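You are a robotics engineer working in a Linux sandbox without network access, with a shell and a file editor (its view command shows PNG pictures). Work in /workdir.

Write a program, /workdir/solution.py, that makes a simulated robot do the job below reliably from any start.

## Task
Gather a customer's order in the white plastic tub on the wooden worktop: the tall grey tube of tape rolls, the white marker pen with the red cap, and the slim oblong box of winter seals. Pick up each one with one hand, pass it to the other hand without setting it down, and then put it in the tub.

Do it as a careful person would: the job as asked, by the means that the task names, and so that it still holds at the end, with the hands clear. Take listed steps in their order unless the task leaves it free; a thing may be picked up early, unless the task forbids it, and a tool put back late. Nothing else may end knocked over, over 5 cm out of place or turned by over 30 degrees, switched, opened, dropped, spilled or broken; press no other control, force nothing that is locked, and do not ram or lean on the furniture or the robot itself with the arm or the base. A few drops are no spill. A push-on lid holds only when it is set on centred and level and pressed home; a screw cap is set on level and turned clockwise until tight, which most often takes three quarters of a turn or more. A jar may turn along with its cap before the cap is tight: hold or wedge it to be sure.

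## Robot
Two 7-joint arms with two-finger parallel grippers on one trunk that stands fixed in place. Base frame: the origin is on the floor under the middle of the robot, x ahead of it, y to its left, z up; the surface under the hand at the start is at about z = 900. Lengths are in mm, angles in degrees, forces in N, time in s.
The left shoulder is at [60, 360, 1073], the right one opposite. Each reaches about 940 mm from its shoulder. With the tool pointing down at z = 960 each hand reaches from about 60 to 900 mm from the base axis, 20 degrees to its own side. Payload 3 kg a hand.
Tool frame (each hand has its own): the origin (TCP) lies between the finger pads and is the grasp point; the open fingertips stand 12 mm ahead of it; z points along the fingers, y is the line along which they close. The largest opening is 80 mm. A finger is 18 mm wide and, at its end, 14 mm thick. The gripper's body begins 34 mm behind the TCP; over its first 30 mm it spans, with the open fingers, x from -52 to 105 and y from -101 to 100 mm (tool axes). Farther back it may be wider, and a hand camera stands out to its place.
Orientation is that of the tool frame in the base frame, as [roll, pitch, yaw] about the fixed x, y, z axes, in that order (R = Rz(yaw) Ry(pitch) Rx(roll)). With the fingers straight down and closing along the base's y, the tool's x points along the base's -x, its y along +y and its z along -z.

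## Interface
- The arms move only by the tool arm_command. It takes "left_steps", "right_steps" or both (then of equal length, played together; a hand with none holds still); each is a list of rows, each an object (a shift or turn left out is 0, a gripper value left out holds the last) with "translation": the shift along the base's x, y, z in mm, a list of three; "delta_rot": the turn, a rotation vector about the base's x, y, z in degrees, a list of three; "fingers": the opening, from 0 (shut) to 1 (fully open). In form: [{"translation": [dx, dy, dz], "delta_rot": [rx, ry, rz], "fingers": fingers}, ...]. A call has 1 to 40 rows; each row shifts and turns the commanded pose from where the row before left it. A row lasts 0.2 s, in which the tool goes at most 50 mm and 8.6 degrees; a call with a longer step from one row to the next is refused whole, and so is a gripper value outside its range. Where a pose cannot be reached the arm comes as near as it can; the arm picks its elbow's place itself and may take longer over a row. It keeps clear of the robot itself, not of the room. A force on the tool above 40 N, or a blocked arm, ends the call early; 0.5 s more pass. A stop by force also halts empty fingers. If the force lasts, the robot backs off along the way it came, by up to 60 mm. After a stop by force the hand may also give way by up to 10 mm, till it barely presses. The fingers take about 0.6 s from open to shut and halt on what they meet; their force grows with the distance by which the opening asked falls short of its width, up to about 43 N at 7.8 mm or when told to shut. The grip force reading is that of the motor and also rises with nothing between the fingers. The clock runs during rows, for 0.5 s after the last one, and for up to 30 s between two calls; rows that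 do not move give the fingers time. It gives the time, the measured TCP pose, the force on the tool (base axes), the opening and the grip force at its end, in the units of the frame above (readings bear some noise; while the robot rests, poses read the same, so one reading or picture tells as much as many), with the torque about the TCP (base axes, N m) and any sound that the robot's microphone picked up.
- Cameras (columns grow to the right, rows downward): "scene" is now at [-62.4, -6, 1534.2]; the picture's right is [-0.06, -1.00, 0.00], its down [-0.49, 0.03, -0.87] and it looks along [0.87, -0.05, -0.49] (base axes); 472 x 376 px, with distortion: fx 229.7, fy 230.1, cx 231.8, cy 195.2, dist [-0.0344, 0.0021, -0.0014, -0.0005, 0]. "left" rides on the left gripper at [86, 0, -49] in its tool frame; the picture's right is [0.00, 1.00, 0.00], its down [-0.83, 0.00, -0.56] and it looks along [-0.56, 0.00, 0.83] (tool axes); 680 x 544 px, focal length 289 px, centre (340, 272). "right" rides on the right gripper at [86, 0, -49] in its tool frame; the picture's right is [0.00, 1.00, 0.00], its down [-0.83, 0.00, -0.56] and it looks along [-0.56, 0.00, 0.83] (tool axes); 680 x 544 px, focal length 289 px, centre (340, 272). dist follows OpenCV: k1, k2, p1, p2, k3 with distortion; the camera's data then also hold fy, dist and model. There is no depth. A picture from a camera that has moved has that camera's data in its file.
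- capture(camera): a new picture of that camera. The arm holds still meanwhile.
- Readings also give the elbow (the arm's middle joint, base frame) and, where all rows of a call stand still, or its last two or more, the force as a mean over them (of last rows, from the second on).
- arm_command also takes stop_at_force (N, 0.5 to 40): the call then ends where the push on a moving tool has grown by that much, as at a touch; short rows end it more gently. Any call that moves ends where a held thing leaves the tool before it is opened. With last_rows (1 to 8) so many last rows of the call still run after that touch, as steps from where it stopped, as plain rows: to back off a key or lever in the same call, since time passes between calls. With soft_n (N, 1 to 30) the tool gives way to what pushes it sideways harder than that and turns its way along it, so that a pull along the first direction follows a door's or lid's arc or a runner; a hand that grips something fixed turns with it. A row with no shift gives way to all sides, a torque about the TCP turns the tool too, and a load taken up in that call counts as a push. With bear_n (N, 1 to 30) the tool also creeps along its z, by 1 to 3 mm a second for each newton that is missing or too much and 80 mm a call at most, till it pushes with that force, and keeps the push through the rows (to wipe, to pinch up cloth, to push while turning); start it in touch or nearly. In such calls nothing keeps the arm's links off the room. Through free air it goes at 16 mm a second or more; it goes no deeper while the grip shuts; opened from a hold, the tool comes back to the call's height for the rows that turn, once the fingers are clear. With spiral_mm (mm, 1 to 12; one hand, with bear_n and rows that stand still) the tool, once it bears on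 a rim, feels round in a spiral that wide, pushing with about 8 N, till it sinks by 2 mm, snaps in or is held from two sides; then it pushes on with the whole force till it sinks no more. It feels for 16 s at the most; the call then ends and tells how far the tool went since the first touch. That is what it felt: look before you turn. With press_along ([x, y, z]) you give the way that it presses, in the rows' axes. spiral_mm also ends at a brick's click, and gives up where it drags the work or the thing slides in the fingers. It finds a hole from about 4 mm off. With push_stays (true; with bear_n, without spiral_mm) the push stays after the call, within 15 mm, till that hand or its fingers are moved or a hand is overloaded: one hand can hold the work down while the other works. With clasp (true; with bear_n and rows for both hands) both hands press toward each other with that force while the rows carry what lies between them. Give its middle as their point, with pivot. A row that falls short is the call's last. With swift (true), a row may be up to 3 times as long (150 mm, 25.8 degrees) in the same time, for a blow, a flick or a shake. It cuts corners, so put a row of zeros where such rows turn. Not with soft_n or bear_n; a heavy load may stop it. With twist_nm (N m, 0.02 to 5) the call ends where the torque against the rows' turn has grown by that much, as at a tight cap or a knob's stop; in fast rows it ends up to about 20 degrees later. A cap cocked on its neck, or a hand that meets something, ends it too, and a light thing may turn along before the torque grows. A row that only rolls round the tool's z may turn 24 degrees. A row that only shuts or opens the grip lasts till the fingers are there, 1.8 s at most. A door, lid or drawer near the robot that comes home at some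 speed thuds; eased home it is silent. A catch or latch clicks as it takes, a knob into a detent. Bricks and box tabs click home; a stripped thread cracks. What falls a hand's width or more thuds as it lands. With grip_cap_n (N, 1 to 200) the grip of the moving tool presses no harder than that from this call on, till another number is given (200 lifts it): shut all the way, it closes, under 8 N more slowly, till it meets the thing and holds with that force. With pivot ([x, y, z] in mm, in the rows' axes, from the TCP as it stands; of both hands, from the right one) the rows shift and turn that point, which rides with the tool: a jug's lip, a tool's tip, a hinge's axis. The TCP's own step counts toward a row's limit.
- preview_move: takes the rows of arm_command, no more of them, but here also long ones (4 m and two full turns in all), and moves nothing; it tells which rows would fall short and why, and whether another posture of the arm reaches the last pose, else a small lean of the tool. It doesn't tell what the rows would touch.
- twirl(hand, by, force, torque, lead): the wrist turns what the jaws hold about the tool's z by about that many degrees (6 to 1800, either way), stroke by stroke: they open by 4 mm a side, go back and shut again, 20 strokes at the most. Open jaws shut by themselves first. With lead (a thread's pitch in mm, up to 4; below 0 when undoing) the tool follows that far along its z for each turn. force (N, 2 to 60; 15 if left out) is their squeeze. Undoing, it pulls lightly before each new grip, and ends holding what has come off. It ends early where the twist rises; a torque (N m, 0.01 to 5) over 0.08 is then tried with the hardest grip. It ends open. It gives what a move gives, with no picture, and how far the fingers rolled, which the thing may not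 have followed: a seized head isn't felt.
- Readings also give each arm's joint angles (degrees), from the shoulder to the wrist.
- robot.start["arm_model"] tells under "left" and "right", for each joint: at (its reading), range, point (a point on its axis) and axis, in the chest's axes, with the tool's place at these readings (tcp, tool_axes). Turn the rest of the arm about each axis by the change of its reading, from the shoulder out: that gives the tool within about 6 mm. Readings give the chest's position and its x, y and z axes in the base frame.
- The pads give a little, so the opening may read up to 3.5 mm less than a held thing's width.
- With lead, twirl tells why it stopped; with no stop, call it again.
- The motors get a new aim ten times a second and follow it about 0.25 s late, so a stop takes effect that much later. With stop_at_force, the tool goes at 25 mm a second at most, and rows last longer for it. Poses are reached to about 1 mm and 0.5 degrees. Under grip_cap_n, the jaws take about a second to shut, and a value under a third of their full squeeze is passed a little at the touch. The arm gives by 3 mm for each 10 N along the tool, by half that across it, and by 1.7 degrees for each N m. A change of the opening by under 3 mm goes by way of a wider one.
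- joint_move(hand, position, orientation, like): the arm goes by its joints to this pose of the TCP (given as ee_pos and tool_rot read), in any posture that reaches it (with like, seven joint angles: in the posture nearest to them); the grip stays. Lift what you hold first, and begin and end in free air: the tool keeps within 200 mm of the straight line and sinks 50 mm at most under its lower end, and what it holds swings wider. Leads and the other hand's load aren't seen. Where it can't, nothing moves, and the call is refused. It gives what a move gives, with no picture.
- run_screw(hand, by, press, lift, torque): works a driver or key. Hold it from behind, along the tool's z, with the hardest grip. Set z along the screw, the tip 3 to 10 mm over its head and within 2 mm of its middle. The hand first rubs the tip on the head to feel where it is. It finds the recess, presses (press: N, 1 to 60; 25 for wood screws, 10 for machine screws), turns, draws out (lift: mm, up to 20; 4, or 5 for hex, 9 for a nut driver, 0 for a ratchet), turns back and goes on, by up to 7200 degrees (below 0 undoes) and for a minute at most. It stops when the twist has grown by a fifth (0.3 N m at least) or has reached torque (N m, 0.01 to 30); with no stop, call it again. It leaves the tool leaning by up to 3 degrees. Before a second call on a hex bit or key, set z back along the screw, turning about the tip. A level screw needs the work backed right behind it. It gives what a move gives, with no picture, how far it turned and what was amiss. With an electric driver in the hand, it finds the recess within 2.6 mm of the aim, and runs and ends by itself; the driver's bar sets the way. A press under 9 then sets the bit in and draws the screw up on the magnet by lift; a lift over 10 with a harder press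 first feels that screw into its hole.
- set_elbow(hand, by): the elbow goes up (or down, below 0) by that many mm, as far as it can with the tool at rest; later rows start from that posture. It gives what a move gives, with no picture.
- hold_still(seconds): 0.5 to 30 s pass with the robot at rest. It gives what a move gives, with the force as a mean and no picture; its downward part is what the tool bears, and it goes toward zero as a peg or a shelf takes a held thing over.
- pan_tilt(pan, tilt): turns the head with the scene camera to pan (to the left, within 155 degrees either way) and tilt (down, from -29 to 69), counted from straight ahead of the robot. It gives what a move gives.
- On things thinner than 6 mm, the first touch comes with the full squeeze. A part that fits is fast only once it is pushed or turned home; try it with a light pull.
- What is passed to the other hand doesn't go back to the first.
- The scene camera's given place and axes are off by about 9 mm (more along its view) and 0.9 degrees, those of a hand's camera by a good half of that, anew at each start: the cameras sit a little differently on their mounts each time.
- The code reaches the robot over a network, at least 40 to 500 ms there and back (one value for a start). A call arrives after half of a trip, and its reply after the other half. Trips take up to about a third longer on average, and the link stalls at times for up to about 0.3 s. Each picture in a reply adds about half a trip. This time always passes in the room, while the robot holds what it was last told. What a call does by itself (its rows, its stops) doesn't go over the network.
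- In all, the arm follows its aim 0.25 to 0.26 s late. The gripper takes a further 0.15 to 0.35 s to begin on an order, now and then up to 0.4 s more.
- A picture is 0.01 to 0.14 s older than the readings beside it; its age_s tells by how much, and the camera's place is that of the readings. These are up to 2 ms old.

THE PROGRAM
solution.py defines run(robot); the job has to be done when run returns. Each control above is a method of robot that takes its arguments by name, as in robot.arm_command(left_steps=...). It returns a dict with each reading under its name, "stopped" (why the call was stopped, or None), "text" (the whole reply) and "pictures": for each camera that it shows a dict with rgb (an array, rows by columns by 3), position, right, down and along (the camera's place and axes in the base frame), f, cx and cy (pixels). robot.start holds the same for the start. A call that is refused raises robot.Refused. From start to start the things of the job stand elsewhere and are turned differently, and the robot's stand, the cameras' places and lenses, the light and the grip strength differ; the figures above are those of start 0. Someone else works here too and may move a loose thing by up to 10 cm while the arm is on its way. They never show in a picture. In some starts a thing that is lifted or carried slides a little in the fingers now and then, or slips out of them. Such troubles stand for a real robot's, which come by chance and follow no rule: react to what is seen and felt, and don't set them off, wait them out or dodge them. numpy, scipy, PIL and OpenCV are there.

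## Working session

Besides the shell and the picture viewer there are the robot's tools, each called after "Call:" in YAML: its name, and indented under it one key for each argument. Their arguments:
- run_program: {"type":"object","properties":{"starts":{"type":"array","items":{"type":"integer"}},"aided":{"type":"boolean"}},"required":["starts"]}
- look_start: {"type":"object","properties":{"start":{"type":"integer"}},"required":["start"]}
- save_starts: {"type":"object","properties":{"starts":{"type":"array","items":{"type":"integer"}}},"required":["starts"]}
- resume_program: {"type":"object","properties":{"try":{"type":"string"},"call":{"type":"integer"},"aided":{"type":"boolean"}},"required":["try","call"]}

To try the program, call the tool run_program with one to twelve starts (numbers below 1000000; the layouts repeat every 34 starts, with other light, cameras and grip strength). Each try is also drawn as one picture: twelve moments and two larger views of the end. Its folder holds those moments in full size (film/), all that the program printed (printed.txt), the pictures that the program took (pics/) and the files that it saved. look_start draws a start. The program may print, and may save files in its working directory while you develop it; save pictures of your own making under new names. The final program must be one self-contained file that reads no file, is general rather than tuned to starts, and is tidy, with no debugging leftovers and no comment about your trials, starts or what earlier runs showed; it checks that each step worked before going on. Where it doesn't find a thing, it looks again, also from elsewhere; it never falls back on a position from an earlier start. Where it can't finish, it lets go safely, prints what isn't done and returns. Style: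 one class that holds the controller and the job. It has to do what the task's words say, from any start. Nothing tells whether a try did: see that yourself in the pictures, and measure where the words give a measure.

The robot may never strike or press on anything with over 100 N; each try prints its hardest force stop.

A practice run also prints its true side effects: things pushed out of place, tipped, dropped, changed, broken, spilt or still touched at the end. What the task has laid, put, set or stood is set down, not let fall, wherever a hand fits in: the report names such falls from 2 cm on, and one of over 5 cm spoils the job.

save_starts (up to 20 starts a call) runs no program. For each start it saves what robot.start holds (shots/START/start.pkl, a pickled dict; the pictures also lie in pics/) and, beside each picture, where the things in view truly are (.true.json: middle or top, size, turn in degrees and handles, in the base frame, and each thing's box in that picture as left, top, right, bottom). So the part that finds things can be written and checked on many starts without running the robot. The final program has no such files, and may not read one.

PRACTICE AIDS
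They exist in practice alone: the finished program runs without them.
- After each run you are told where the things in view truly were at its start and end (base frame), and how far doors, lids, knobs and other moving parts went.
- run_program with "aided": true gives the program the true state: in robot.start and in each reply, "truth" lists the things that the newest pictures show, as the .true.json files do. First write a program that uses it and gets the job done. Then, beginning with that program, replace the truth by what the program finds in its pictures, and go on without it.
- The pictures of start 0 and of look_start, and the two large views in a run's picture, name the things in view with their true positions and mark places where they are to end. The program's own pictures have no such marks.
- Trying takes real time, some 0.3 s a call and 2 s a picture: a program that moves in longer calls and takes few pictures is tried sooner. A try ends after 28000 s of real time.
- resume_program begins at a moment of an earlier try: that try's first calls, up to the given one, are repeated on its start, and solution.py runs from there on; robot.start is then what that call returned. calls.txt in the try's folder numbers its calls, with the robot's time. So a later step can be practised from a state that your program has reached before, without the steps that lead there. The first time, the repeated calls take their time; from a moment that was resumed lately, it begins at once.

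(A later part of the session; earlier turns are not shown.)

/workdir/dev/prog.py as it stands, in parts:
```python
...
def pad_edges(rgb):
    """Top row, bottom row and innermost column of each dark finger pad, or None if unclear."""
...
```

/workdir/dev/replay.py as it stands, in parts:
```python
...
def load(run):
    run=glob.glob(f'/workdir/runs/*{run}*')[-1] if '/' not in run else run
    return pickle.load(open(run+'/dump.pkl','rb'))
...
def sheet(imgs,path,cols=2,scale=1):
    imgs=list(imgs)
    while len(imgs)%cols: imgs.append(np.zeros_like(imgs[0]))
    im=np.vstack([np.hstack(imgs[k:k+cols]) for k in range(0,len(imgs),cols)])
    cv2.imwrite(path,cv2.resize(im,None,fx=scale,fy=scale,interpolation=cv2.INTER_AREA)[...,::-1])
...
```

Call:
run_program:
  starts: [52,54,58,60,61,64,65,66,67,57,56,53]
  aided: true

```text
start 52: the program ran to its end; ended at 433 s after 174 calls; force stops 0; side effects: none; picture: runs/017_start52/film.png
truly, at the start (base frame, mm): tape tube middle [759.0, -149.0, 989.0], turned -6.0 degrees; white tub middle [796.0, 272.0, 955.0], turned 18.0 degrees; marker pen middle [588.0, -68.0, 909.0], turned 180.0 degrees; half-size winter seal box middle [757.0, 37.0, 930.0], turned -2.0 degrees
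truly, at the end (base frame, mm): tape tube middle [853.0, 247.0, 993.0], turned 67.0 degrees; white tub middle [794.0, 273.0, 955.0], turned 17.0 degrees; marker pen middle [709.0, 317.0, 971.0], turned 156.0 degrees; half-size winter seal box middle [758.0, 259.0, 966.0], turned -58.0 degrees
truly, parts that move: top drawer slides from 0 (shut) to 475 (open) mm: 0 at the start, 0 to 0 on the way, 0 at the end; second drawer slides from 0 (shut) to 475 (open) mm: 0 at the start, 0 to 0 on the way, 0 at the end; third drawer slides from 0 (shut) to 475 (open) mm: 0 at the start, 0 to 0 on the way, 0 at the end
Setback with the tube: the tube slipped out.
All three things were passed and are in the tub.
time 431.5 pics 40 calls 174 cpu 152

start 54: the program ran to its end; ended at 373 s after 158 calls; force stops 0; side effects: none; picture: runs/017_start54/film.png
truly, at the start (base frame, mm): tape tube middle [614.0, -380.0, 989.0], turned 30.0 degrees; white tub middle [691.0, 267.0, 955.0], turned -128.0 degrees; marker pen middle [616.0, -210.0, 909.0], turned 179.0 degrees; half-size winter seal box middle [607.0, -46.0, 930.0], turned 126.0 degrees
truly, at the end (base frame, mm): tape tube middle [756.0, 272.0, 993.0], turned 164.0 degrees; white tub middle [694.0, 267.0, 955.0], turned -127.0 degrees; marker pen middle [594.0, 262.0, 970.0], turned -14.0 degrees; half-size winter seal box middle [658.0, 274.0, 966.0], turned 13.0 degrees
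truly, parts that move: top drawer slides from 0 (shut) to 475 (open) mm: 0 at the start, 0 to 0 on the way, 0 at the end; second drawer slides from 0 (shut) to 475 (open) mm: 0 at the start, 0 to 0 on the way, 0 at the end
Setback with the box: the way to the box is not free.
All three things were passed and are in the tub.
time 372.1 pics 37 calls 158 cpu 127

start 58: the program ran to its end; ended at 323 s after 162 calls; force stops 0; side effects: none; picture: runs/017_start58/film.png
truly, at the start (base frame, mm): tape tube middle [862.0, -178.0, 989.0], turned 140.0 degrees; white tub middle [818.0, 1.0, 955.0], turned 171.0 degrees; marker pen middle [524.0, 120.0, 909.0], turned -71.0 degrees; half-size winter seal box middle [785.0, -332.0, 930.0], turned -146.0 degrees
truly, at the end (base frame, mm): tape tube middle [864.0, 13.0, 993.0], turned -170.0 degrees; white tub middle [818.0, 1.0, 955.0], turned 171.0 degrees; marker pen middle [738.0, -59.0, 971.0], turned 36.0 degrees; half-size winter seal box middle [783.0, 47.0, 966.0], turned -151.0 degrees
truly, parts that move: top drawer slides from 0 (shut) to 475 (open) mm: 0 at the start, 0 to 0 on the way, 0 at the end; right stock cupboard door turns from 0 (shut) to 108 (open) degrees: 0 at the start, 0 to 0 on the way, 0 at the end; second drawer slides from 0 (shut) to 475 (open) mm: 0 at the start, 0 to 0 on the way, 0 at the end
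All three things were passed and are in the tub.
time 322.2 pics 36 calls 162 cpu 112

start 60: the program ran to its end; ended at 626 s after 268 calls; force stops 0; side effects: none; picture: runs/017_start60/film.png
truly, at the start (base frame, mm): tape tube middle [768.0, -303.0, 989.0], turned -27.0 degrees; white tub middle [749.0, 271.0, 955.0], turned -26.0 degrees; marker pen middle [557.0, -98.0, 909.0], turned 67.0 degrees; half-size winter seal box middle [873.0, -34.0, 930.0], turned 72.0 degrees
truly, at the end (base frame, mm): tape tube middle [802.0, 284.0, 993.0], turned -139.0 degrees; white tub middle [749.0, 271.0, 955.0], turned -26.0 degrees; marker pen middle [655.0, 248.0, 971.0], turned 0.0 degrees; half-size winter seal box middle [719.0, 315.0, 966.0], turned 46.0 degrees
truly, parts that move: top drawer slides from 0 (shut) to 475 (open) mm: 0 at the start, 0 to 0 on the way, 0 at the end; second drawer slides from 0 (shut) to 475 (open) mm: 0 at the start, 0 to 0 on the way, 0 at the end; right stock cupboard door turns from 0 (shut) to 108 (open) degrees: 0 at the start, 0 to 0 on the way, 0 at the end
Setback with the box: the box slipped out.
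Setback with the box: the box slipped out.
Setback with the box: the box has shifted in the jaws.
Setback with the box: the hands have no room to pass the box.
Setback with the box: the hands have no room to pass the box.
All three things were passed and are in the tub.
time 624.3 pics 55 calls 268 cpu 188

start 61: the program ran to its end; ended at 404 s after 195 calls; force stops 0; side effects: none; picture: runs/017_start61/film.png
truly, at the start (base frame, mm): tape tube middle [540.0, -332.0, 989.0], turned 105.0 degrees; white tub middle [793.0, 35.0, 955.0], turned -103.0 degrees; marker pen middle [566.0, -199.0, 909.0], turned 48.0 degrees; half-size winter seal box middle [959.0, -318.0, 930.0], turned 114.0 degrees
truly, at the end (base frame, mm): tape tube middle [819.0, -14.0, 993.0], turned -142.0 degrees; white tub middle [793.0, 35.0, 955.0], turned -103.0 degrees; marker pen middle [750.0, 121.0, 970.0], turned -62.0 degrees; half-size winter seal box middle [751.0, 50.0, 966.0], turned 121.0 degrees
truly, parts that move: top drawer slides from 0 (shut) to 475 (open) mm: 0 at the start, 0 to 0 on the way, 0 at the end; second drawer slides from 0 (shut) to 475 (open) mm: 0 at the start, 0 to 0 on the way, 0 at the end
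Setback with the pen: the left hand has missed the pen.
Setback with the pen: the left hand has missed the pen.
All three things were passed and are in the tub.
time 402.5 pics 54 calls 195 cpu 137

start 64: the program ran to its end; ended at 414 s after 180 calls; force stops 0; side effects: none; picture: runs/017_start64/film.png
truly, at the start (base frame, mm): tape tube middle [551.0, -311.0, 989.0], turned 172.0 degrees; white tub middle [838.0, 11.0, 955.0], turned 178.0 degrees; marker pen middle [542.0, 32.0, 909.0], turned 43.0 degrees; half-size winter seal box middle [822.0, -327.0, 930.0], turned 176.0 degrees
truly, at the end (base frame, mm): tape tube middle [856.0, -1.0, 993.0], turned 155.0 degrees; white tub middle [838.0, 11.0, 955.0], turned 178.0 degrees; marker pen middle [762.0, -53.0, 971.0], turned 41.0 degrees; half-size winter seal box middle [799.0, 52.0, 966.0], turned 80.0 degrees
truly, parts that move: top drawer slides from 0 (shut) to 475 (open) mm: 0 at the start, 0 to 0 on the way, 0 at the end; right stock cupboard door turns from 0 (shut) to 108 (open) degrees: 0 at the start, 0 to 0 on the way, 0 at the end; second drawer slides from 0 (shut) to 475 (open) mm: 0 at the start, 0 to 0 on the way, 0 at the end
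All three things were passed and are in the tub.
time 412.5 pics 42 calls 180 cpu 123

start 65: the program ran to its end; ended at 308 s after 152 calls; force stops 0; side effects: none; picture: runs/017_start65/film.png
truly, at the start (base frame, mm): tape tube middle [660.0, -164.0, 989.0], turned -99.0 degrees; white tub middle [652.0, 268.0, 955.0], turned -180.0 degrees; marker pen middle [708.0, -30.0, 909.0], turned 52.0 degrees; half-size winter seal box middle [807.0, -213.0, 930.0], turned 59.0 degrees
truly, at the end (base frame, mm): tape tube middle [696.0, 229.0, 993.0], turned -83.0 degrees; white tub middle [652.0, 268.0, 955.0], turned -180.0 degrees; marker pen middle [577.0, 335.0, 971.0], turned 130.0 degrees; half-size winter seal box middle [636.0, 306.0, 966.0], turned -22.0 degrees
truly, parts that move: top drawer slides from 0 (shut) to 475 (open) mm: 0 at the start, 0 to 0 on the way, 0 at the end; second drawer slides from 0 (shut) to 475 (open) mm: 0 at the start, 0 to 0 on the way, 0 at the end
All three things were passed and are in the tub.
time 307.4 pics 36 calls 152 cpu 102

start 66: the program ran to its end; ended at 314 s after 146 calls; force stops 0; side effects: none; picture: runs/017_start66/film.png
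truly, at the start (base frame, mm): tape tube middle [774.0, -333.0, 989.0], turned 29.0 degrees; white tub middle [865.0, 22.0, 955.0], turned 153.0 degrees; marker pen middle [587.0, -279.0, 909.0], turned -13.0 degrees; half-size winter seal box middle [734.0, -210.0, 930.0], turned -77.0 degrees
truly, at the end (base frame, mm): tape tube middle [873.0, 15.0, 993.0], turned -90.0 degrees; white tub middle [865.0, 22.0, 955.0], turned 153.0 degrees; marker pen middle [769.0, -6.0, 971.0], turned 8.0 degrees; half-size winter seal box middle [846.0, 82.0, 966.0], turned 5.0 degrees
truly, parts that move: top drawer slides from 0 (shut) to 475 (open) mm: 0 at the start, 0 to 0 on the way, 0 at the end; second drawer slides from 0 (shut) to 475 (open) mm: 0 at the start, 0 to 0 on the way, 0 at the end; third drawer slides from 0 (shut) to 475 (open) mm: 0 at the start, 0 to 0 on the way, 0 at the end
All three things were passed and are in the tub.
time 313.2 pics 34 calls 146 cpu 113

start 67: the program ran to its end; ended at 373 s after 165 calls; force stops 0; side effects: none; picture: runs/017_start67/film.png
truly, at the start (base frame, mm): tape tube middle [849.0, -349.0, 989.0], turned -42.0 degrees; white tub middle [790.0, 221.0, 955.0], turned 116.0 degrees; marker pen middle [574.0, 99.0, 909.0], turned 99.0 degrees; half-size winter seal box middle [709.0, -158.0, 930.0], turned -58.0 degrees
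truly, at the end (base frame, mm): tape tube middle [852.0, 197.0, 993.0], turned -154.0 degrees; white tub middle [791.0, 221.0, 955.0], turned 116.0 degrees; marker pen middle [696.0, 244.0, 970.0], turned 163.0 degrees; half-size winter seal box middle [774.0, 252.0, 966.0], turned 155.0 degrees
truly, parts that move: top drawer slides from 0 (shut) to 475 (open) mm: 0 at the start, 0 to 0 on the way, 0 at the end; second drawer slides from 0 (shut) to 475 (open) mm: 0 at the start, 0 to 0 on the way, 0 at the end; right stock cupboard door turns from 0 (shut) to 108 (open) degrees: 0 at the start, 0 to 0 on the way, 0 at the end
Setback with the tube: the tube slipped out.
All three things were passed and are in the tub.
time 372.3 pics 40 calls 165 cpu 145

start 57: the program ran to its end; ended at 371 s after 170 calls; force stops 0; side effects: none; picture: runs/017_start57/film.png
truly, at the start (base frame, mm): tape tube middle [588.0, -392.0, 989.0], turned 136.0 degrees; white tub middle [936.0, -58.0, 955.0], turned 23.0 degrees; marker pen middle [536.0, 141.0, 909.0], turned 59.0 degrees; half-size winter seal box middle [804.0, -318.0, 930.0], turned -38.0 degrees
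truly, at the end (base frame, mm): tape tube middle [893.0, -71.0, 993.0], turned -148.0 degrees; white tub middle [936.0, -58.0, 955.0], turned 23.0 degrees; marker pen middle [846.0, -24.0, 971.0], turned -20.0 degrees; half-size winter seal box middle [907.0, -20.0, 973.0], turned 156.0 degrees
truly, parts that move: top drawer slides from 0 (shut) to 475 (open) mm: 0 at the start, 0 to 0 on the way, 0 at the end; right stock cupboard door turns from 0 (shut) to 108 (open) degrees: 0 at the start, 0 to 0 on the way, 0 at the end; second drawer slides from 0 (shut) to 475 (open) mm: 0 at the start, 0 to 0 on the way, 0 at the end
Not done: the pen was set down in the tub but is not made out there.
time 370.9 pics 41 calls 170 cpu 174

start 56: the program ran to its end; ended at 532 s after 222 calls; force stops 0; side effects: none; picture: runs/017_start56/film.png
truly, at the start (base frame, mm): tape tube middle [543.0, -197.0, 989.0], turned -50.0 degrees; white tub middle [922.0, 229.0, 955.0], turned 104.0 degrees; marker pen middle [618.0, 121.0, 909.0], turned -131.0 degrees; half-size winter seal box middle [703.0, -201.0, 930.0], turned -76.0 degrees
truly, at the end (base frame, mm): tape tube middle [933.0, 229.0, 993.0], turned 39.0 degrees; white tub middle [922.0, 229.0, 955.0], turned 104.0 degrees; marker pen middle [836.0, 280.0, 971.0], turned -27.0 degrees; half-size winter seal box middle [897.0, 184.0, 966.0], turned 52.0 degrees
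truly, parts that move: top drawer slides from 0 (shut) to 475 (open) mm: 0 at the start, 0 to 0 on the way, 0 at the end; right stock cupboard door turns from 0 (shut) to 108 (open) degrees: 0 at the start, 0 to 0 on the way, 0 at the end; second drawer slides from 0 (shut) to 475 (open) mm: 0 at the start, 0 to 0 on the way, 0 at the end
Setback with the box: the box slipped out.
Setback with the box: the box slipped out.
All three things were passed and are in the tub.
time 530.8 pics 52 calls 222 cpu 158

start 53: the program ran to its end; ended at 341 s after 143 calls; force stops 0; side effects: none; picture: runs/017_start53/film.png
truly, at the start (base frame, mm): tape tube middle [891.0, -216.0, 989.0], turned -127.0 degrees; white tub middle [852.0, 258.0, 955.0], turned 0.0 degrees; marker pen middle [655.0, 225.0, 909.0], turned -30.0 degrees; half-size winter seal box middle [946.0, -321.0, 930.0], turned 135.0 degrees
truly, at the end (base frame, mm): tape tube middle [896.0, 218.0, 993.0], turned 109.0 degrees; white tub middle [852.0, 258.0, 955.0], turned 0.0 degrees; marker pen middle [785.0, 188.0, 971.0], turned -137.0 degrees; half-size winter seal box middle [813.0, 295.0, 966.0], turned 94.0 degrees
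truly, parts that move: top drawer slides from 0 (shut) to 475 (open) mm: 0 at the start, 0 to 0 on the way, 0 at the end; second drawer slides from 0 (shut) to 475 (open) mm: 0 at the start, 0 to 0 on the way, 0 at the end; right stock cupboard door turns from 0 (shut) to 108 (open) degrees: 0 at the start, 0 to 0 on the way, 0 at the end
All three things were passed and are in the tub.
time 340.1 pics 36 calls 143 cpu 107
```

```bash
cd /workdir; for s in 54 61; do echo "#### $s"; grep -v 'try \|search' runs/017_start$s/log.txt | cut -c1-200 | awk '/== pick (pen|box)/{p=1} p' | head -90; done
```

```text
#### 54
 135.9 c52  == pick pen
 135.9 c52  packing pen right 0.2 1.1 [-80.4 -11.8  -9.8  -1.1  14.8 -11.3  11.    4. ]
 155.6 c57    fit pen [14] q0.94 s1.00 err [ 0.8 -1.2 -0.4] 0
 155.6 c57    near pen [14] L1.84 q0.94 s1.00 [ 616.8 -211.2  908.6] err [ 0.8 -1.2 -0.4] 0
 155.6 c57    fit box [14] q0.85 s0.54 err [0.2 0.8 0. ] -0
 155.6 c57    near box [14] L1.50 q0.84 s0.54 [606.7 -45.2 930. ] err [-0.3  0.8  0. ] 0
 164.0 c61  gap right 0 -> 18.7 F [0.7, -0.5, 0.4] at [ 577.3 -209.9  914. ]
 165.4 c63    fit pen [15] q0.69 s0.59 err [-0.2 -0.5 -0. ] -1
 165.4 c63    fit pen [15] q0.68 s0.59 err [-1.6 -0.6  0.9] -1
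 165.4 c63  hold True change [ 0.2  0.  -2. ] [ 0.2  2.8 -0.1]
 165.4 c63  == hand_over
 165.4 c63  plan_pass 6.1 [ 663.8 -277.3  999.3] [  6.8  47.5 -87.7] [ 669.6 -188.7 1035.6] [-10.3 -96.7 -23.1]
 179.8 c69    fit pen [16, 17] q0.79 s0.71 err [0.5 1.6 1.5] -1
 179.8 c69    fit pen [16, 17] q0.78 s0.71 err [0.5 1.8 1.5] -1
 179.8 c69  hold True change [-1.2 -0.5  1.2] [-0.1 -2.6  0.1]
 186.3 c73    fit pen [18, 19] q0.89 s0.71 err [0.3 1.4 2. ] -0
 186.3 c73    fit pen [18, 19] q0.88 s0.71 err [0.4 1.3 1.8] -0
 186.3 c73  hold True change [-0.1 -0.1  0.2] [-0.1 -0.9 -0.5]
 190.2 c74  gap left 0 -> 16.4 F [-1.5, -0.1, -0.3] at [ 670.  -191.2 1039.5]
 191.5 c75  gap right 43 -> 42.8 F [0.8, 0.2, 0.0] at [ 662.1 -278.7 1000. ]
 193.1 c76  == put
 198.7 c78  plan_put pen left 0.3 [-80.2 -10.4  -9.9  -0.1  18.9 -11.   11.    3.5]
 214.5 c88    fit pen [20, 21] q0.55 s0.72 err [ 1.1 -1.8 -0.8] -0
 214.5 c88    fit pen [20, 21] q0.55 s0.72 err [ 1.1 -1.9 -0.7] -1
 214.5 c88  hold True change [-2.1 -0.8  2.3] [-0.   0.8  0.2]
 214.5 c88    fit tub [20, 21] q0.92 s0.85 err [ 0.3 -0.6  0. ] 0
 214.5 c88    near tub [20, 21] L1.75 q0.93 s0.79 [ 694.4  266.4 1008. ] err [ 0.4 -0.6  0. ] 0
 214.5 c88    fit box [20, 21] q0.74 s0.89 err [ 0.2 -0.7  0. ] 0
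 214.5 c88    near box [20, 21] L1.45 q0.74 s0.89 [607.2 -46.7 930. ] err [ 0.2 -0.7  0. ] 0
 214.5 c88  plan_put pen left 0.1 [-80.2 -11.1 -11.5  -0.7  21.4 -11.   11.1   2.3]
 230.1 c92  STOP stopped in row 8 (left hand): the force on the tool changed by as much as was asked; the commanded pose now li [[1.1, -0.3, 1.5]]
 233.0 c94  gap left 40 -> 40.2 F [0.6, -0.3, 0.9] at [ 592.2  254.4 1026.4]
 236.5 c98  in tub pen [22, 23] q0.27 s0.39 [593.5 259.8 971. ] err [-0.5 -2.2  1. ] -7 106 [902.0, 1038.0]
 236.5 c98  == pick box
 236.5 c98  packing box right 0.1 0.1 [-32.7  11.8  -2.2   1.6 -24.7   8.   17.    0.4]
 252.9 c103   fit box [24] q0.93 s1.00 err [ 0.6 -1.   0. ] 0
 252.9 c103   near box [24] L1.64 q0.93 s1.00 [607.7 -47.  930. ] err [ 0.7 -1.   0. ] 0
 259.9 c106 !! pick RuntimeError('the way to the box is not free')
 259.9 c106 == survey
 267.6 c112   fit tub [25, 26] q0.85 s0.82 err [ 0.1 -1.1  0. ] -1
 267.6 c112   near tub [25, 26] L1.62 q0.86 s0.71 [ 693.9  266.1 1008. ] err [-0.1 -0.9  0. ] -0
 267.6 c112 == pick box
 267.6 c112 packing box right 0.1 0.1 [-24.4  13.4  -1.7   1.3 -31.2   2.1  17.9   4.9]
 292.1 c117   fit box [27] q0.93 s1.00 err [ 0.7 -0.5  0. ] 0
 292.1 c117   near box [27] L1.59 q0.93 s1.00 [607.7 -46.5 930. ] err [ 0.7 -0.5  0. ] 0
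 300.2 c121 gap right 0 -> 17.4 F [0.3, 0.6, -0.3] at [629.3 -74.9 940. ]
 301.7 c123   fit box [28] q0.90 s0.70 err [ 3.4 -3.8 -2. ] -1
 301.7 c123   fit box [28] q0.90 s0.74 err [ 2.5 -3.1 -4.2] -1
 301.7 c123 hold True change [-4.1  0.1  2.4] [-0.3  0.9 -0.1]
 301.7 c123 == hand_over
 301.7 c123 plan_pass 2.6 [679.2 -16.1 995.3] [-24.7  96.3 -10.9] [ 658.3   15.5 1062.3] [ 25.1 -29.4 -92.2]
 312.5 c129   fit box [29, 30] q0.60 s0.79 err [ 0.1  0.1 -1.5] 1
 312.5 c129   fit box [29, 30] q0.57 s0.80 err [ 1.2 -2.  -5.8] -3
 312.5 c129 hold True change [ 4.1 -0.2 -1.2] [ 0.5 -0.4  0.1]
 318.6 c133   fit box [31, 32] q0.71 s0.67 err [-0.  -0.2 -0.1] -0
 318.6 c133   fit box [31, 32] q0.71 s0.67 err [-0.1 -0.8  1.2] 1
 318.6 c133 hold True change [ 1.6 -0.1 -0.5] [ 0.2 -0.4  0.1]
 322.8 c134 gap left 0 -> 15.7 F [-0.9, -0.3, 0.0] at [ 657.2   16.  1065.7]
 324.2 c135 gap right 40 -> 39.6 F [-0.1, 0.4, 0.1] at [679.3 -15.6 994.2]
 325.8 c136 == put
 332.4 c138 plan_put box left 0.0 [-35.2   6.5  -1.8   0.8 165.6  42.8  16.6   1.8]
 344.2 c144   fit box [33, 34] q0.36 s0.76 err [ 0.8 -0.4 -2.4] 1
 344.2 c144   fit box [33, 34] q0.36 s0.76 err [ 1.1 -0.6 -2.3] 2
 344.2 c144 hold True change [-0.8  0.5  2.5] [-0.1 -0.3 -0.1]
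 344.2 c144   fit tub [33, 34] q0.89 s0.86 err [0.6 0.1 0. ] -1
 344.2 c144   near tub [33, 34] L1.72 q0.93 s0.71 [ 694.7  267.1 1008. ] err [0.7 0.1 0. ] -1
 344.2 c144 plan_put box left 0.0 [-34.4   6.2  -1.9   0.6 166.   43.   16.5   1.7]
 357.2 c146 STOP stopped in row 9 (left hand): the force on the tool changed by as much as was asked; the commanded pose now li [[-0.6, 0.2, 0.7]]
 360.2 c148 gap left 40 -> 40.1 F [1.1, -0.4, -0.2] at [ 655.  275. 1010.]
 363.4 c152 in tub box [35, 36] q0.29 s0.76 [657.5 274.  966.6] err [-0.5  0.   0.6] 13 90 [904.0, 1029.0]
 363.4 c152 == check_result
 363.4 c152 == survey
 372.1 c158   fit tub [37, 38] q0.86 s0.82 err [ 0. -1.  0.] -0
 372.1 c158   near tub [37, 38] L1.62 q0.87 s0.66 [ 694.   266.5 1008. ] err [ 0.  -0.5  0. ] 0
#### 61
 134.1 c55  == pick pen
 134.1 c55  packing pen right 0.0 1.1 [-37.6  72.2  -5.1   8.3 -34.9  -8.8  10.8   5.4]
 150.7 c60    fit pen [17] q0.84 s1.00 err [ 2.6  4.9 -0.4] -0
 150.7 c60    near pen [17] L1.64 q0.84 s1.00 [ 568.6 -194.1  908.6] err [ 2.6  4.9 -0.4] -0
 158.2 c64  gap right 0 -> 18.8 F [0.0, 0.1, 0.0] at [ 595.5 -165.1  915.3]
 159.6 c66    fit pen [18] q0.94 s0.70 err [5.8 8.  6.1] -0 BIG
 159.6 c66    fit pen [18] q0.99 s0.68 err [ 2.4  4.  10.1] -1 BIG
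 159.6 c66  hold True change [-4.   0.6 -4.1] [-0.2  4.2  0.1]
 159.6 c66  == hand_over
 159.6 c66  plan_pass 2.0 [ 692.5 -276.1  977.4] [ 15.4  72.1 -67.6] [ 681.2 -205.6 1035. ] [  8.2 -84.  -53.6]
 175.8 c72    fit pen [19, 20] q0.43 s0.89 err [ 2.9 -4.5 -6.6] -1 BIG
 175.8 c72    fit pen [19, 20] q0.78 s0.83 err [-2.3  7.  13.8] 2 BIG
 175.8 c72  hold True change [24.2  0.1  1.9] [ 0.1 -1.  -0.7]
 180.5 c75    fit pen [21, 22] q0.80 s0.76 err [-2.   4.5 12. ] 3 BIG
 180.5 c75    fit pen [21, 22] q0.74 s0.74 err [-1.2  2.6  8.5] 2 BIG
 180.5 c75  hold True change [-3.5 -0.1  2.7] [0.  3.3 0.1]
 184.6 c78    fit pen [23, 24] q0.75 s0.69 err [-1.6  2.9 10.4] 3 BIG
 184.6 c78    fit pen [23, 24] q0.79 s0.66 err [-0.8 -9.8  5.9] -0 BIG
 184.6 c78  hold True change [-2.3  0.2  0.1] [ 0.1  0.1 -0.1]
 188.6 c79  gap left 0 -> 0.0 F [0.6, 0.4, 0.9] at [ 677.9 -189.1 1052.8]
 190.0 c80  gap left 51 -> 51.3 F [-0.3, 0.1, 0.4] at [ 677.9 -189.1 1052.8]
 191.3 c81  !! hand_over RuntimeError('the left hand has missed the pen')
 191.3 c81  == hand_over
 191.3 c81  plan_pass 2.0 [ 643.1 -223.  1003.8] [ 18.8  63.4 -75.1] [ 624.9 -131.8 1063.3] [ 12.6 -88.  -45.8]
 198.6 c87    fit pen [25, 26] q0.80 s0.84 err [-1.8  7.9 12. ] 2 BIG
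 198.6 c87    fit pen [25, 26] q0.80 s0.84 err [-2.2  8.5 13.2] 2 BIG
 198.6 c87  hold True change [ 5.7  0.4 -1.9] [-0.2 -4.4  0.4]
 204.9 c91    fit pen [27, 28] q0.81 s0.81 err [-1.7  5.5 11.3] 3 BIG
 204.9 c91    fit pen [27, 28] q0.81 s0.80 err [-0.8  4.2  8.6] 2 BIG
 204.9 c91  hold True change [-3.4  0.1  1.4] [-0.5  2.7 -0.4]
 208.1 c94    fit pen [29, 30] q0.79 s0.73 err [-0.8  3.2  8.5] 3 BIG
 208.1 c94    fit pen [29, 30] q0.79 s0.73 err [-1.   3.5  9.2] 3 BIG
 208.1 c94  hold True change [-3.6 -0.1  0.4] [-0.1 -0.3  0.1]
 211.3 c97    fit pen [31, 32] q0.79 s0.76 err [-0.5  2.8  6.8] 2 BIG
 211.3 c97    fit pen [31, 32] q0.78 s0.74 err [-1.2  3.8  9.3] 3 BIG
 211.3 c97  hold True change [-1.4  0.1  0.6] [ 0.2 -0.7  0. ]
 215.3 c98  STOP stopped in row 1 (left hand): the held thing left the tool; the commanded pose is now the measured one [[0.1, -1.2, 0.0]]
 216.6 c99  gap left 0 -> 0.0 F [0.1, 0.5, -0.1] at [ 624.9 -130.2 1063.1]
 218.2 c100 gap left 51 -> 50.9 F [-0.2, -0.6, -0.5] at [ 625.  -130.2 1063.1]
 219.5 c101 !! hand_over RuntimeError('the left hand has missed the pen')
 219.5 c101 == hand_over
 219.5 c101 plan_pass 1.4 [ 668.3 -242.   964.5] [ 11.3  75.9 -64.2] [ 653.7 -161.  1033.8] [ 10.7 -81.2 -57.3]
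 225.4 c107   fit pen [33, 34] q0.79 s0.83 err [-0.1  4.4  9. ] 1 BIG
 225.4 c107   fit pen [33, 34] q0.80 s0.85 err [-1.1  6.9 13.9] 2 BIG
 225.4 c107 hold True change [ 3.8 -0.1 -1.3] [-0.2 -4.6  0.4]
 232.4 c111   fit pen [35, 36] q0.80 s0.86 err [-0.2  2.5  7.7] 1 BIG
 232.4 c111   fit pen [35, 36] q0.80 s0.85 err [-0.1  2.7  8. ] 2 BIG
 232.4 c111 hold True change [-2.5 -0.3  0.3] [ 0.   1.1 -0.1]
 236.5 c112 gap left 0 -> 15.7 F [-1.2, -0.4, -0.3] at [ 655.2 -155.2 1032. ]
 237.9 c113 gap right 43 -> 43.4 F [-0.4, 0.0, -0.2] at [ 668.6 -242.9  967. ]
 239.4 c114 == put
 245.1 c116 plan_put pen left 4.7 [-39.6  73.8  -3.5  11.  -49.3  -8.3  10.8  11.3]
 255.6 c122 CALIBRATION FAILED right
 255.6 c122   fit pen [37, 38] q0.80 s0.77 err [-0.9 -3.6 19.4] 6 BIG
 255.6 c122   fit pen [37, 38] q0.80 s0.77 err [-1.1 -3.7 19.9] 7 BIG
 255.6 c122 hold True change [ 6.1 -0.8 -9.4] [ 0.5 -0.1 -0.2]
 255.6 c122   fit tub [37, 38] q0.65 s0.81 err [0.8 1.3 0. ] 1
 255.6 c122   near tub [37, 38] L1.49 q0.62 s0.78 [ 793.4   37.  1008. ] err [0.4 2.  0. ] 1
 255.6 c122   fit box [37, 38] q0.73 s0.50 err [16.2 -4.6  0. ] -0 BIG
 255.6 c122   near box [37, 38] L1.42 q0.72 s0.50 [ 972.8 -317.4  930. ] err [13.8  0.6  0. ] -0 BIG
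 255.6 c122 plan_put pen left 6.4 [-31.4  63.   -3.    4.9 -61.8  -6.5  11.4  12.2]
 263.6 c126 CALIBRATION FAILED right
 263.6 c126   fit pen [39, 40] q0.71 s0.75 err [-2.8 -5.9 19.1] 13 BIG
 263.6 c126   fit pen [39, 40] q0.71 s0.75 err [-3.  -6.  19.6] 14 BIG
 263.6 c126 hold True change [ 1.8  0.2 -0.7] [ 0.  -0.7  0. ]
 263.6 c126   fit tub [39, 40] q0.50 s0.85 err [ 3.6 16.8  0. ] 1 BIG
 263.6 c126   near tub [39, 40] L1.50 q0.66 s0.70 [ 794.1   36.4 1008. ] err [1.1 1.4 0. ] -1
 263.6 c126   fit box [39, 40] q0.73 s0.50 err [16.2 -4.5  0. ] -1 BIG
 263.6 c126   near box [39, 40] L1.42 q0.72 s0.50 [ 973.4 -319.5  930. ] err [14.4 -1.5  0. ] -1 BIG
 263.6 c126 plan_put pen left 5.1 [-30.9  61.9  -1.2   5.9 -62.6  -6.1  10.9  11.6]
 277.2 c129 STOP stopped in row 25 (left hand): the force on the tool changed by as much as was asked; the commanded pose now l [[0.7, 0.6, 0.4]]
 278.6 c130 STOP stopped in row 3 (left hand): the force on the tool changed by as much as was asked; the commanded pose now li [[0.8, 0.5, 1.0]]
 281.5 c132 gap left 40 -> 39.9 F [0.1, 0.1, 0.0] at [ 758.6  118.9 1035.1]
 284.6 c136 CALIBRATION FAILED right
 284.6 c136 in tub pen [41, 42] q0.28 s1.00 [752.5 121.  970.7] err [2.5 0.  0.7] 1 73 [902.0, 1038.0]
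 284.6 c136 == pick box
 284.6 c136 packing box right 5.0 0.1 [-36.5  11.3  -1.9   1.2  -9.4  10.7  17.4   3. ]
 298.9 c141   fit box [43] q0.44 s1.00 err [-1.8 -4.6  0. ] -1
 298.9 c141   near box [43] L1.25 q0.44 s1.00 [ 957.2 -322.6  930. ] err [-1.8 -4.6  0. ] -1
 298.9 c141 plan_grasp box right 2.9 [ 942.3 -287.8  941.9] z [ 48.9  -6.  -87. ]
 304.0 c144   fit box [44] q0.44 s1.00 err [ 1.3 -4.5  0. ] -0
 304.0 c144   near box [44] L1.16 q0.45 s1.00 [ 953.3 -308.3  930. ] err [-5.7  9.7  0. ] 1 BIG
 312.6 c148 gap right 0 -> 17.2 F [-0.4, 0.3, 1.8] at [ 944.3 -287.2  941.4]
 314.0 c150   fit box [45] q0.81 s0.56 err [-0.6 -5.4  8.6] -1 BIG
 314.0 c150   fit box [45] q0.89 s0.57 err [-3.2 -4.1 12. ] 0 BIG
 314.0 c150 hold True change [ 1.8  0.2 -7.3] [-0.   3.   0.2]
 314.0 c150 == hand_over
 314.0 c150 plan_pass 3.3 [ 689.6 -236.   990.3] [-10.9  98.3 -14.7] [ 675.5 -200.3 1063.4] [ 18.1 -57.7 -79.6]
 340.3 c161   fit box [46, 47] q0.47 s0.70 err [ 0.7 -7.7  1.5] 5 BIG
 340.3 c161   fit box [46, 47] q0.49 s0.71 err [  1.7 -10.2  -2. ] 4 BIG
```

```bash
cd /workdir; for s in 60; do echo "#### $s"; grep -v 'try \|search' runs/017_start$s/log.txt | cut -c1-200 | awk '/== pick box/{p=1} p' | head -130; done
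```

```text
#### 60
 257.8 c105 == pick box
 257.8 c105 packing box right 1.1 0.1 [-36.2   3.   -3.3   0.2  -1.7   0.9  16.5   6.3]
 277.8 c112   fit box [24] q0.83 s1.00 err [-0.7 -0.5  0. ] 0
 277.8 c112   near box [24] L1.74 q0.83 s1.00 [872.3 -34.4 930. ] err [-0.7 -0.4  0. ] 0
 287.7 c116 gap right 0 -> 17.1 F [0.5, -0.5, 2.0] at [860.5 -70.6 941.4]
 289.2 c118   fit box [25] q0.79 s0.66 err [0.7 0.4 1.7] 1
 289.2 c118   fit box [25] q0.77 s0.66 err [ 2.4  3.4 -0.1] 1
 289.2 c118 hold True change [-2.2 -0.6 -1.4] [ 0.2 -1.2 -0.1]
 289.2 c118 == hand_over
 289.2 c118 plan_pass 5.7 [ 675.2 -216.8 1151.4] [ 21.5  19.3 -95.7] [ 694.2 -134.9 1133.3] [-19.3 -97.8   8.2]
 302.4 c124   fit box [26, 27] q0.80 s0.71 err [-0.7  0.7  0.9] 1
 302.4 c124   fit box [26, 27] q0.80 s0.71 err [-0.7  0.9  1. ] 1
 302.4 c124 hold True change [0.1 0.6 0.4] [-0.2  0.8 -0.3]
 308.6 c128   fit box [28, 29] q0.81 s0.73 err [-1.  -0.2  0.1] 1
 308.6 c128   fit box [28, 29] q0.82 s0.74 err [-0.9 -0.3 -0.3] 1
 308.6 c128 hold True change [ 0.8  0.  -0.4] [-0.1  0.9 -0.3]
 312.4 c129 gap left 0 -> 15.6 F [0.1, -0.7, 0.1] at [ 691.9 -135.4 1130.5]
 313.8 c130 gap right 40 -> 39.3 F [-0.2, -1.3, -0.1] at [ 673.1 -217.1 1151. ]
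 315.4 c131 == put
 319.8 c133 plan_put box left 0.1 [-35.7   3.8  -3.    0.5  -1.5   0.7  16.5   5.3]
 325.2 c135 STOP stopped in row 13 (left hand): the held thing left the tool; the commanded pose is now the measured one [[0.0, 1.3, 1.0]]
 326.5 c136 !! put RuntimeError('the box slipped out')
 326.5 c136 == survey
 333.9 c142   fit tub [30, 31] q0.76 s0.84 err [-1.4 -0.4  0. ] -1
 333.9 c142   near tub [30, 31] L1.54 q0.79 s0.70 [ 747.5  270.7 1008. ] err [-1.5 -0.3  0. ] -0
 333.9 c142 == pick box
 333.9 c142 packing box right 0.0 0.1 [-34.5   1.7  -3.5   1.6 -14.3   3.3  17.7   6.7]
 363.2 c153   fit box [32] q0.87 s1.00 err [-0.6  0.   1. ] -0
 363.2 c153   near box [32] L1.86 q0.87 s1.00 [664.4 -56.  909. ] err [-0.6  0.   1. ] -0
 371.7 c157 gap right 0 -> 58.3 F [0.0, -0.3, -0.6] at [631.7 -64.7 914.5]
 373.3 c159   fit box [33] q0.90 s0.77 err [ 3.1  1.4 -1.3] -0
 373.3 c159   fit box [33] q0.90 s0.77 err [ 3.3  1.3 -1.4] -0
 373.3 c159 hold True change [-3.6  0.3  1.8] [-0.2  1.  -0.2]
 373.3 c159 == hand_over
 373.3 c159 plan_pass 5.8 [ 593.5 -312.7 1059.6] [-52.   31.8 -79.3] [ 623.5 -235.2 1048.7] [-36.2 -93.2   2.2]
 379.8 c161 STOP stopped in row 11 (right hand): the held thing left the tool; the commanded pose is now the measured one [[0.9, -0.9, -0.5]]
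 381.2 c162 !! hand_over RuntimeError('the box slipped out')
 381.2 c162 == survey
 387.1 c168   fit tub [34] q0.88 s1.00 err [-0.4 -1.3  0. ] -1
 387.1 c168   near tub [34] L1.70 q0.91 s0.81 [ 747.4  270.  1008. ] err [-1.6 -1.   0. ] -1
 387.1 c168 == pick box
 387.1 c168 packing box right 0.0 0.1 [-33.2  22.1  -3.3   0.7  -5.1   4.8  17.2   6.6]
 414.2 c177 set_elbow right 12.085269917284222 [-1.1, 32.5, 29.2, 88.4, -16.9, 72.6, 2.2]
 414.2 c178   fit box [36] q0.95 s1.00 err [0.1 0.  1. ] 0
 414.2 c178   near box [36] L1.88 q0.95 s1.00 [ 635.1 -138.   909. ] err [0.1 0.  1. ] 0
 421.7 c181 gap right 0 -> 58.3 F [-1.1, -0.3, 2.8] at [ 666.5 -119.1  915.3]
 423.1 c183   fit box [37] q0.90 s0.81 err [ 0.6  0.1 -2. ] 0
 423.1 c183   fit box [37] q0.90 s0.79 err [ 0.9 -0.2 -1.8] 0
 423.1 c183 hold True change [-0.9 -0.5  3.4] [0.1 0.2 0. ]
 423.1 c183 == hand_over
 423.1 c183 plan_pass 23.4 [ 693.1 -169.2  988.6] [-35.9  81.3 -45.9] [ 686.  -112.5 1047.3] [ 13.5 -57.9 -80.4]
 438.7 c189   fit box [38, 39] q0.77 s0.84 err [ 0.5 -0.3 -1.2] -1
 438.7 c189   fit box [38, 39] q0.76 s0.84 err [ 0.2 -0.5 -1.1] -1
 438.7 c189 hold True change [-0.6  0.8 -1.7] [-0.1  0.1  0.1]
 442.3 c190 !! hand_over RuntimeError('the box has shifted in the jaws')
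 442.3 c190 == hand_over
 442.3 c190 plan_pass 44.0 [ 677.5 -198.2  980.5] [-21.9  80.2 -55.5] [ 685.6 -136.  1031.6] [ -2.2 -69.1 -72.3]
 442.3 c190 !! hand_over RuntimeError('the hands have no room to pass the box')
 442.3 c190 == hand_over
 442.3 c190 plan_pass 44.0 [ 692.8 -116.2  979.8] [-34.9  80.3 -48.2] [ 686.2  -59.8 1037.4] [ 14.6 -59.6 -79. ]
 442.3 c190 !! hand_over RuntimeError('the hands have no room to pass the box')
 442.3 c190 == set_aside
 466.3 c196 set_elbow right 20.5958472387656 [14.6, 30.5, 19.5, 94.5, -20.7, 52.9, -113.5]
 466.3 c196 == set_down
 471.2 c198 STOP stopped in row 8 (right hand): the force on the tool changed by as much as was asked; the commanded pose now l [[-0.4, 1.3, 0.2]]
 475.9 c201 gap right 82 -> 80.2 F [-0.3, 0.3, 1.1] at [665.8 -13.5 914.2]
 479.2 c203 == survey
 489.8 c209   fit tub [40, 41] q0.70 s0.77 err [-1. -1.  0.] -1
 489.8 c209   near tub [40, 41] L1.39 q0.71 s0.62 [ 748.2  270.2 1008. ] err [-0.8 -0.8  0. ] -1
 489.8 c209 == pick box
 489.8 c209 packing box right 0.1 0.2 [-27.9  35.5  -5.1  -0.8  11.6   4.4  17.    7.5]
 512.7 c214   fit box [42] q0.10 s1.00 err [43.  34.1  1. ] 2 BIG
 512.7 c214   near box [42] L1.65 q0.76 s1.00 [636.6 -68.8 909. ] err [0.6 1.2 1. ] 0
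 512.7 c214 plan_grasp box right 0.1 [604.4 -54.6 915. ] z [ 13.   -5.8 -99. ]
 517.3 c217   fit box [43] q0.86 s1.00 err [-0.4  1.1  1. ] 0
 517.3 c217   near box [43] L1.85 q0.86 s1.00 [635.6 -69.  909. ] err [-0.4  1.   1. ] 0
 525.7 c221 gap right 0 -> 58.5 F [0.1, -0.1, 0.6] at [603.6 -54.4 914.2]
 527.1 c223   fit box [44] q0.87 s0.79 err [ 4.1 -1.7 -0.8] -0
 527.1 c223   fit box [44] q0.88 s0.78 err [ 4.6 -1.7 -1. ] -0
 527.1 c223 hold True change [-4.7  0.1  1.6] [-0.   1.2 -0.1]
 527.1 c223 == hand_over
 527.1 c223 plan_pass 6.0 [ 674.4 -170.4  988.4] [-38.2  66.1 -64.6] [ 695.8  -94.1 1021.7] [-20.5 -84.6 -49.2]
 537.8 c226 set_elbow right 22.09244308856796 [-7.5, 34.6, 15.7, 87.6, 36.4, 82.6, -82.8]
 548.1 c232   fit box [45, 46] q0.62 s0.73 err [-0.3  1.1  0.4] 0
 548.1 c232   fit box [45, 46] q0.61 s0.73 err [-0.1 -0.   0.1] 0
 548.1 c232 hold True change [ 2.4 -0.2 -1. ] [-0.5 -0.9  0. ]
 554.3 c236   fit box [47, 48] q0.62 s0.73 err [-0.4 -1.1 -0.4] 1
 554.3 c236   fit box [47, 48] q0.58 s0.74 err [-0.9 -1.3 -1.4] 0
 554.3 c236 hold True change [ 1.8 -0.4 -1.7] [ 0.3  1.3 -0.1]
 557.6 c239   fit box [49, 50] q0.63 s0.73 err [-0.1 -0.6 -0.4] 1
 557.6 c239   fit box [49, 50] q0.58 s0.74 err [-0.6 -0.8 -1.1] 0
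 557.6 c239 hold True change [-0.5 -0.   0.3] [ 0.  -0.2  0.2]
 561.7 c240 gap left 0 -> 15.9 F [0.3, -0.4, 0.2] at [ 695.8  -96.9 1022.2]
 563.2 c241 gap right 82 -> 80.1 F [0.7, 0.0, 0.5] at [ 675.5 -170.   988.4]
 564.8 c242 == put
 570.6 c244 plan_put box left 1.1 [-28.8  41.1  -3.6   0.8  24.7   3.7  17.    6.8]
 589.0 c251   fit box [51, 52] q0.36 s0.80 err [-1.  -1.7 -0.6] 1
 589.0 c251   fit box [51, 52] q0.37 s0.80 err [-3.7 -1.6 -0.9] 5
 589.0 c251 hold True change [-1.6  1.2  0.5] [ 0.1 -0.   0.3]
 589.0 c251   fit tub [51, 52] q0.90 s0.77 err [-1.7 -0.1  0. ] -0
 589.0 c251   near tub [51, 52] L1.71 q0.93 s0.68 [ 747.3  270.9 1008. ] err [-1.7 -0.1  0. ] -0
 589.0 c251 plan_put box left 0.5 [-29.3  40.9  -4.3  -1.   26.    3.8  17.1   5.5]
 604.2 c255 STOP stopped in row 9 (left hand): the force on the tool changed by as much as was asked; the commanded pose now li [[-0.5, -0.3, 0.1]]
 608.9 c258 gap left 40 -> 39.7 F [0.0, 0.5, -0.2] at [ 710.8  312.9 1012.7]
 612.2 c262 in tub box [53, 54] q0.22 s0.92 [718.8 313.2 968.6] err [-0.2 -1.8  2.6] -46 90 [904.0, 1029.0]
 612.2 c262 == check_result
 612.2 c262 == survey
 624.3 c268   fit tub [55, 56] q0.75 s0.84 err [-0.9 -0.2  0. ] -1
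 624.3 c268   near tub [55, 56] L1.48 q0.77 s0.67 [ 748.3  271.3 1008. ] err [-0.7  0.3  0. ] -1
```

```bash
cd /workdir; grep -c CALIB runs/*/log.txt | grep -v ':0'; grep CALIB runs/017_start61/log.txt | head; sed -n '103,107p' runs/017_start54/calls.txt | cut -c1-400; grep 'try grasp box\|packing box' runs/017_start54/log.txt | tail -8; cd dev; cat > t_cal.py <<'E'
from replay import *
D=load(sys.argv[1]); out=[]
for i in map(int,sys.argv[2:]):
    s=D['shots'][i]; rgb=cv2.imdecode(s['picture']['rgb'],1); e=pad_edges(rgb); print(i,s['hand'],s['state']['gap'],e)
    img=rgb.copy()
    if e is not None:
        for t,b,c in e.reshape(2,3):
            c=int(c); cv2.line(img,(c-30,int(t)),(c+30,int(t)),(0,255,0),1); cv2.line(img,(c-30,int(b)),(c+30,int(b)),(0,255,0),1); cv2.line(img,(c,int(t)),(c,int(b)),(255,0,0),1)
    out.append(img)
sheet(out,'/workdir/pics/replay.png')
E
python3 t_cal.py 017_start61 0 1 2 3
```

```text
runs/017_start61/log.txt:12
   0.0 c0   CALIBRATION FAILED right
   5.1 c6   CALIBRATION FAILED right
  39.1 c11  CALIBRATION FAILED right
  44.1 c14  CALIBRATION FAILED right
 107.3 c44  CALIBRATION FAILED right
 134.1 c55  CALIBRATION FAILED right
 255.6 c122 CALIBRATION FAILED right
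 263.6 c126 CALIBRATION FAILED right
 284.6 c136 CALIBRATION FAILED right
 369.6 c176 CALIBRATION FAILED right
103 253.2 s capture
104 255.1 s arm_command
105 258.3 s arm_command
106 259.9 s arm_command
107 260.8 s preview_move
 135.9 c52      try grasp box left 0.0 [584.9 -15.2 939.9] z [  7.7 -12.6 -98.9]
 135.9 c52      try grasp box right 0.1 [626.7 -71.8 939.4] z [-13.   17.4 -97.6]
 236.5 c98      try grasp box left 0.0 [585.5 -17.3 938.4] z [  9.2  -9.2 -99.1]
 236.5 c98      try grasp box right 0.1 [628.6 -75.8 939.9] z [-11.7  17.6 -97.7]
 236.5 c98  packing box right 0.1 0.1 [-32.7  11.8  -2.2   1.6 -24.7   8.   17.    0.4]
 267.6 c112     try grasp box left 0.0 [585.4 -18.5 939.6] z [  8.  -12.3 -98.9]
 267.6 c112     try grasp box right 0.1 [626.  -74.7 940. ] z [-12.7  18.7 -97.4]
 267.6 c112 packing box right 0.1 0.1 [-24.4  13.4  -1.7   1.3 -31.2   2.1  17.9   4.9]
0 left {'left': 79.9, 'right': 80.0} [361.5 433.3 243.6 362.  433.1 459.2]
1 right {'left': 79.9, 'right': 80.0} [405.3 487.7 207.4 404.9 487.1 471.1]
2 left {'left': 79.9, 'right': 80.0} [361.6 433.3 243.4 362.  433.1 459.2]
3 right {'left': 79.9, 'right': 80.0} [405.3 487.8 207.4 404.9 487.2 471.1]
```

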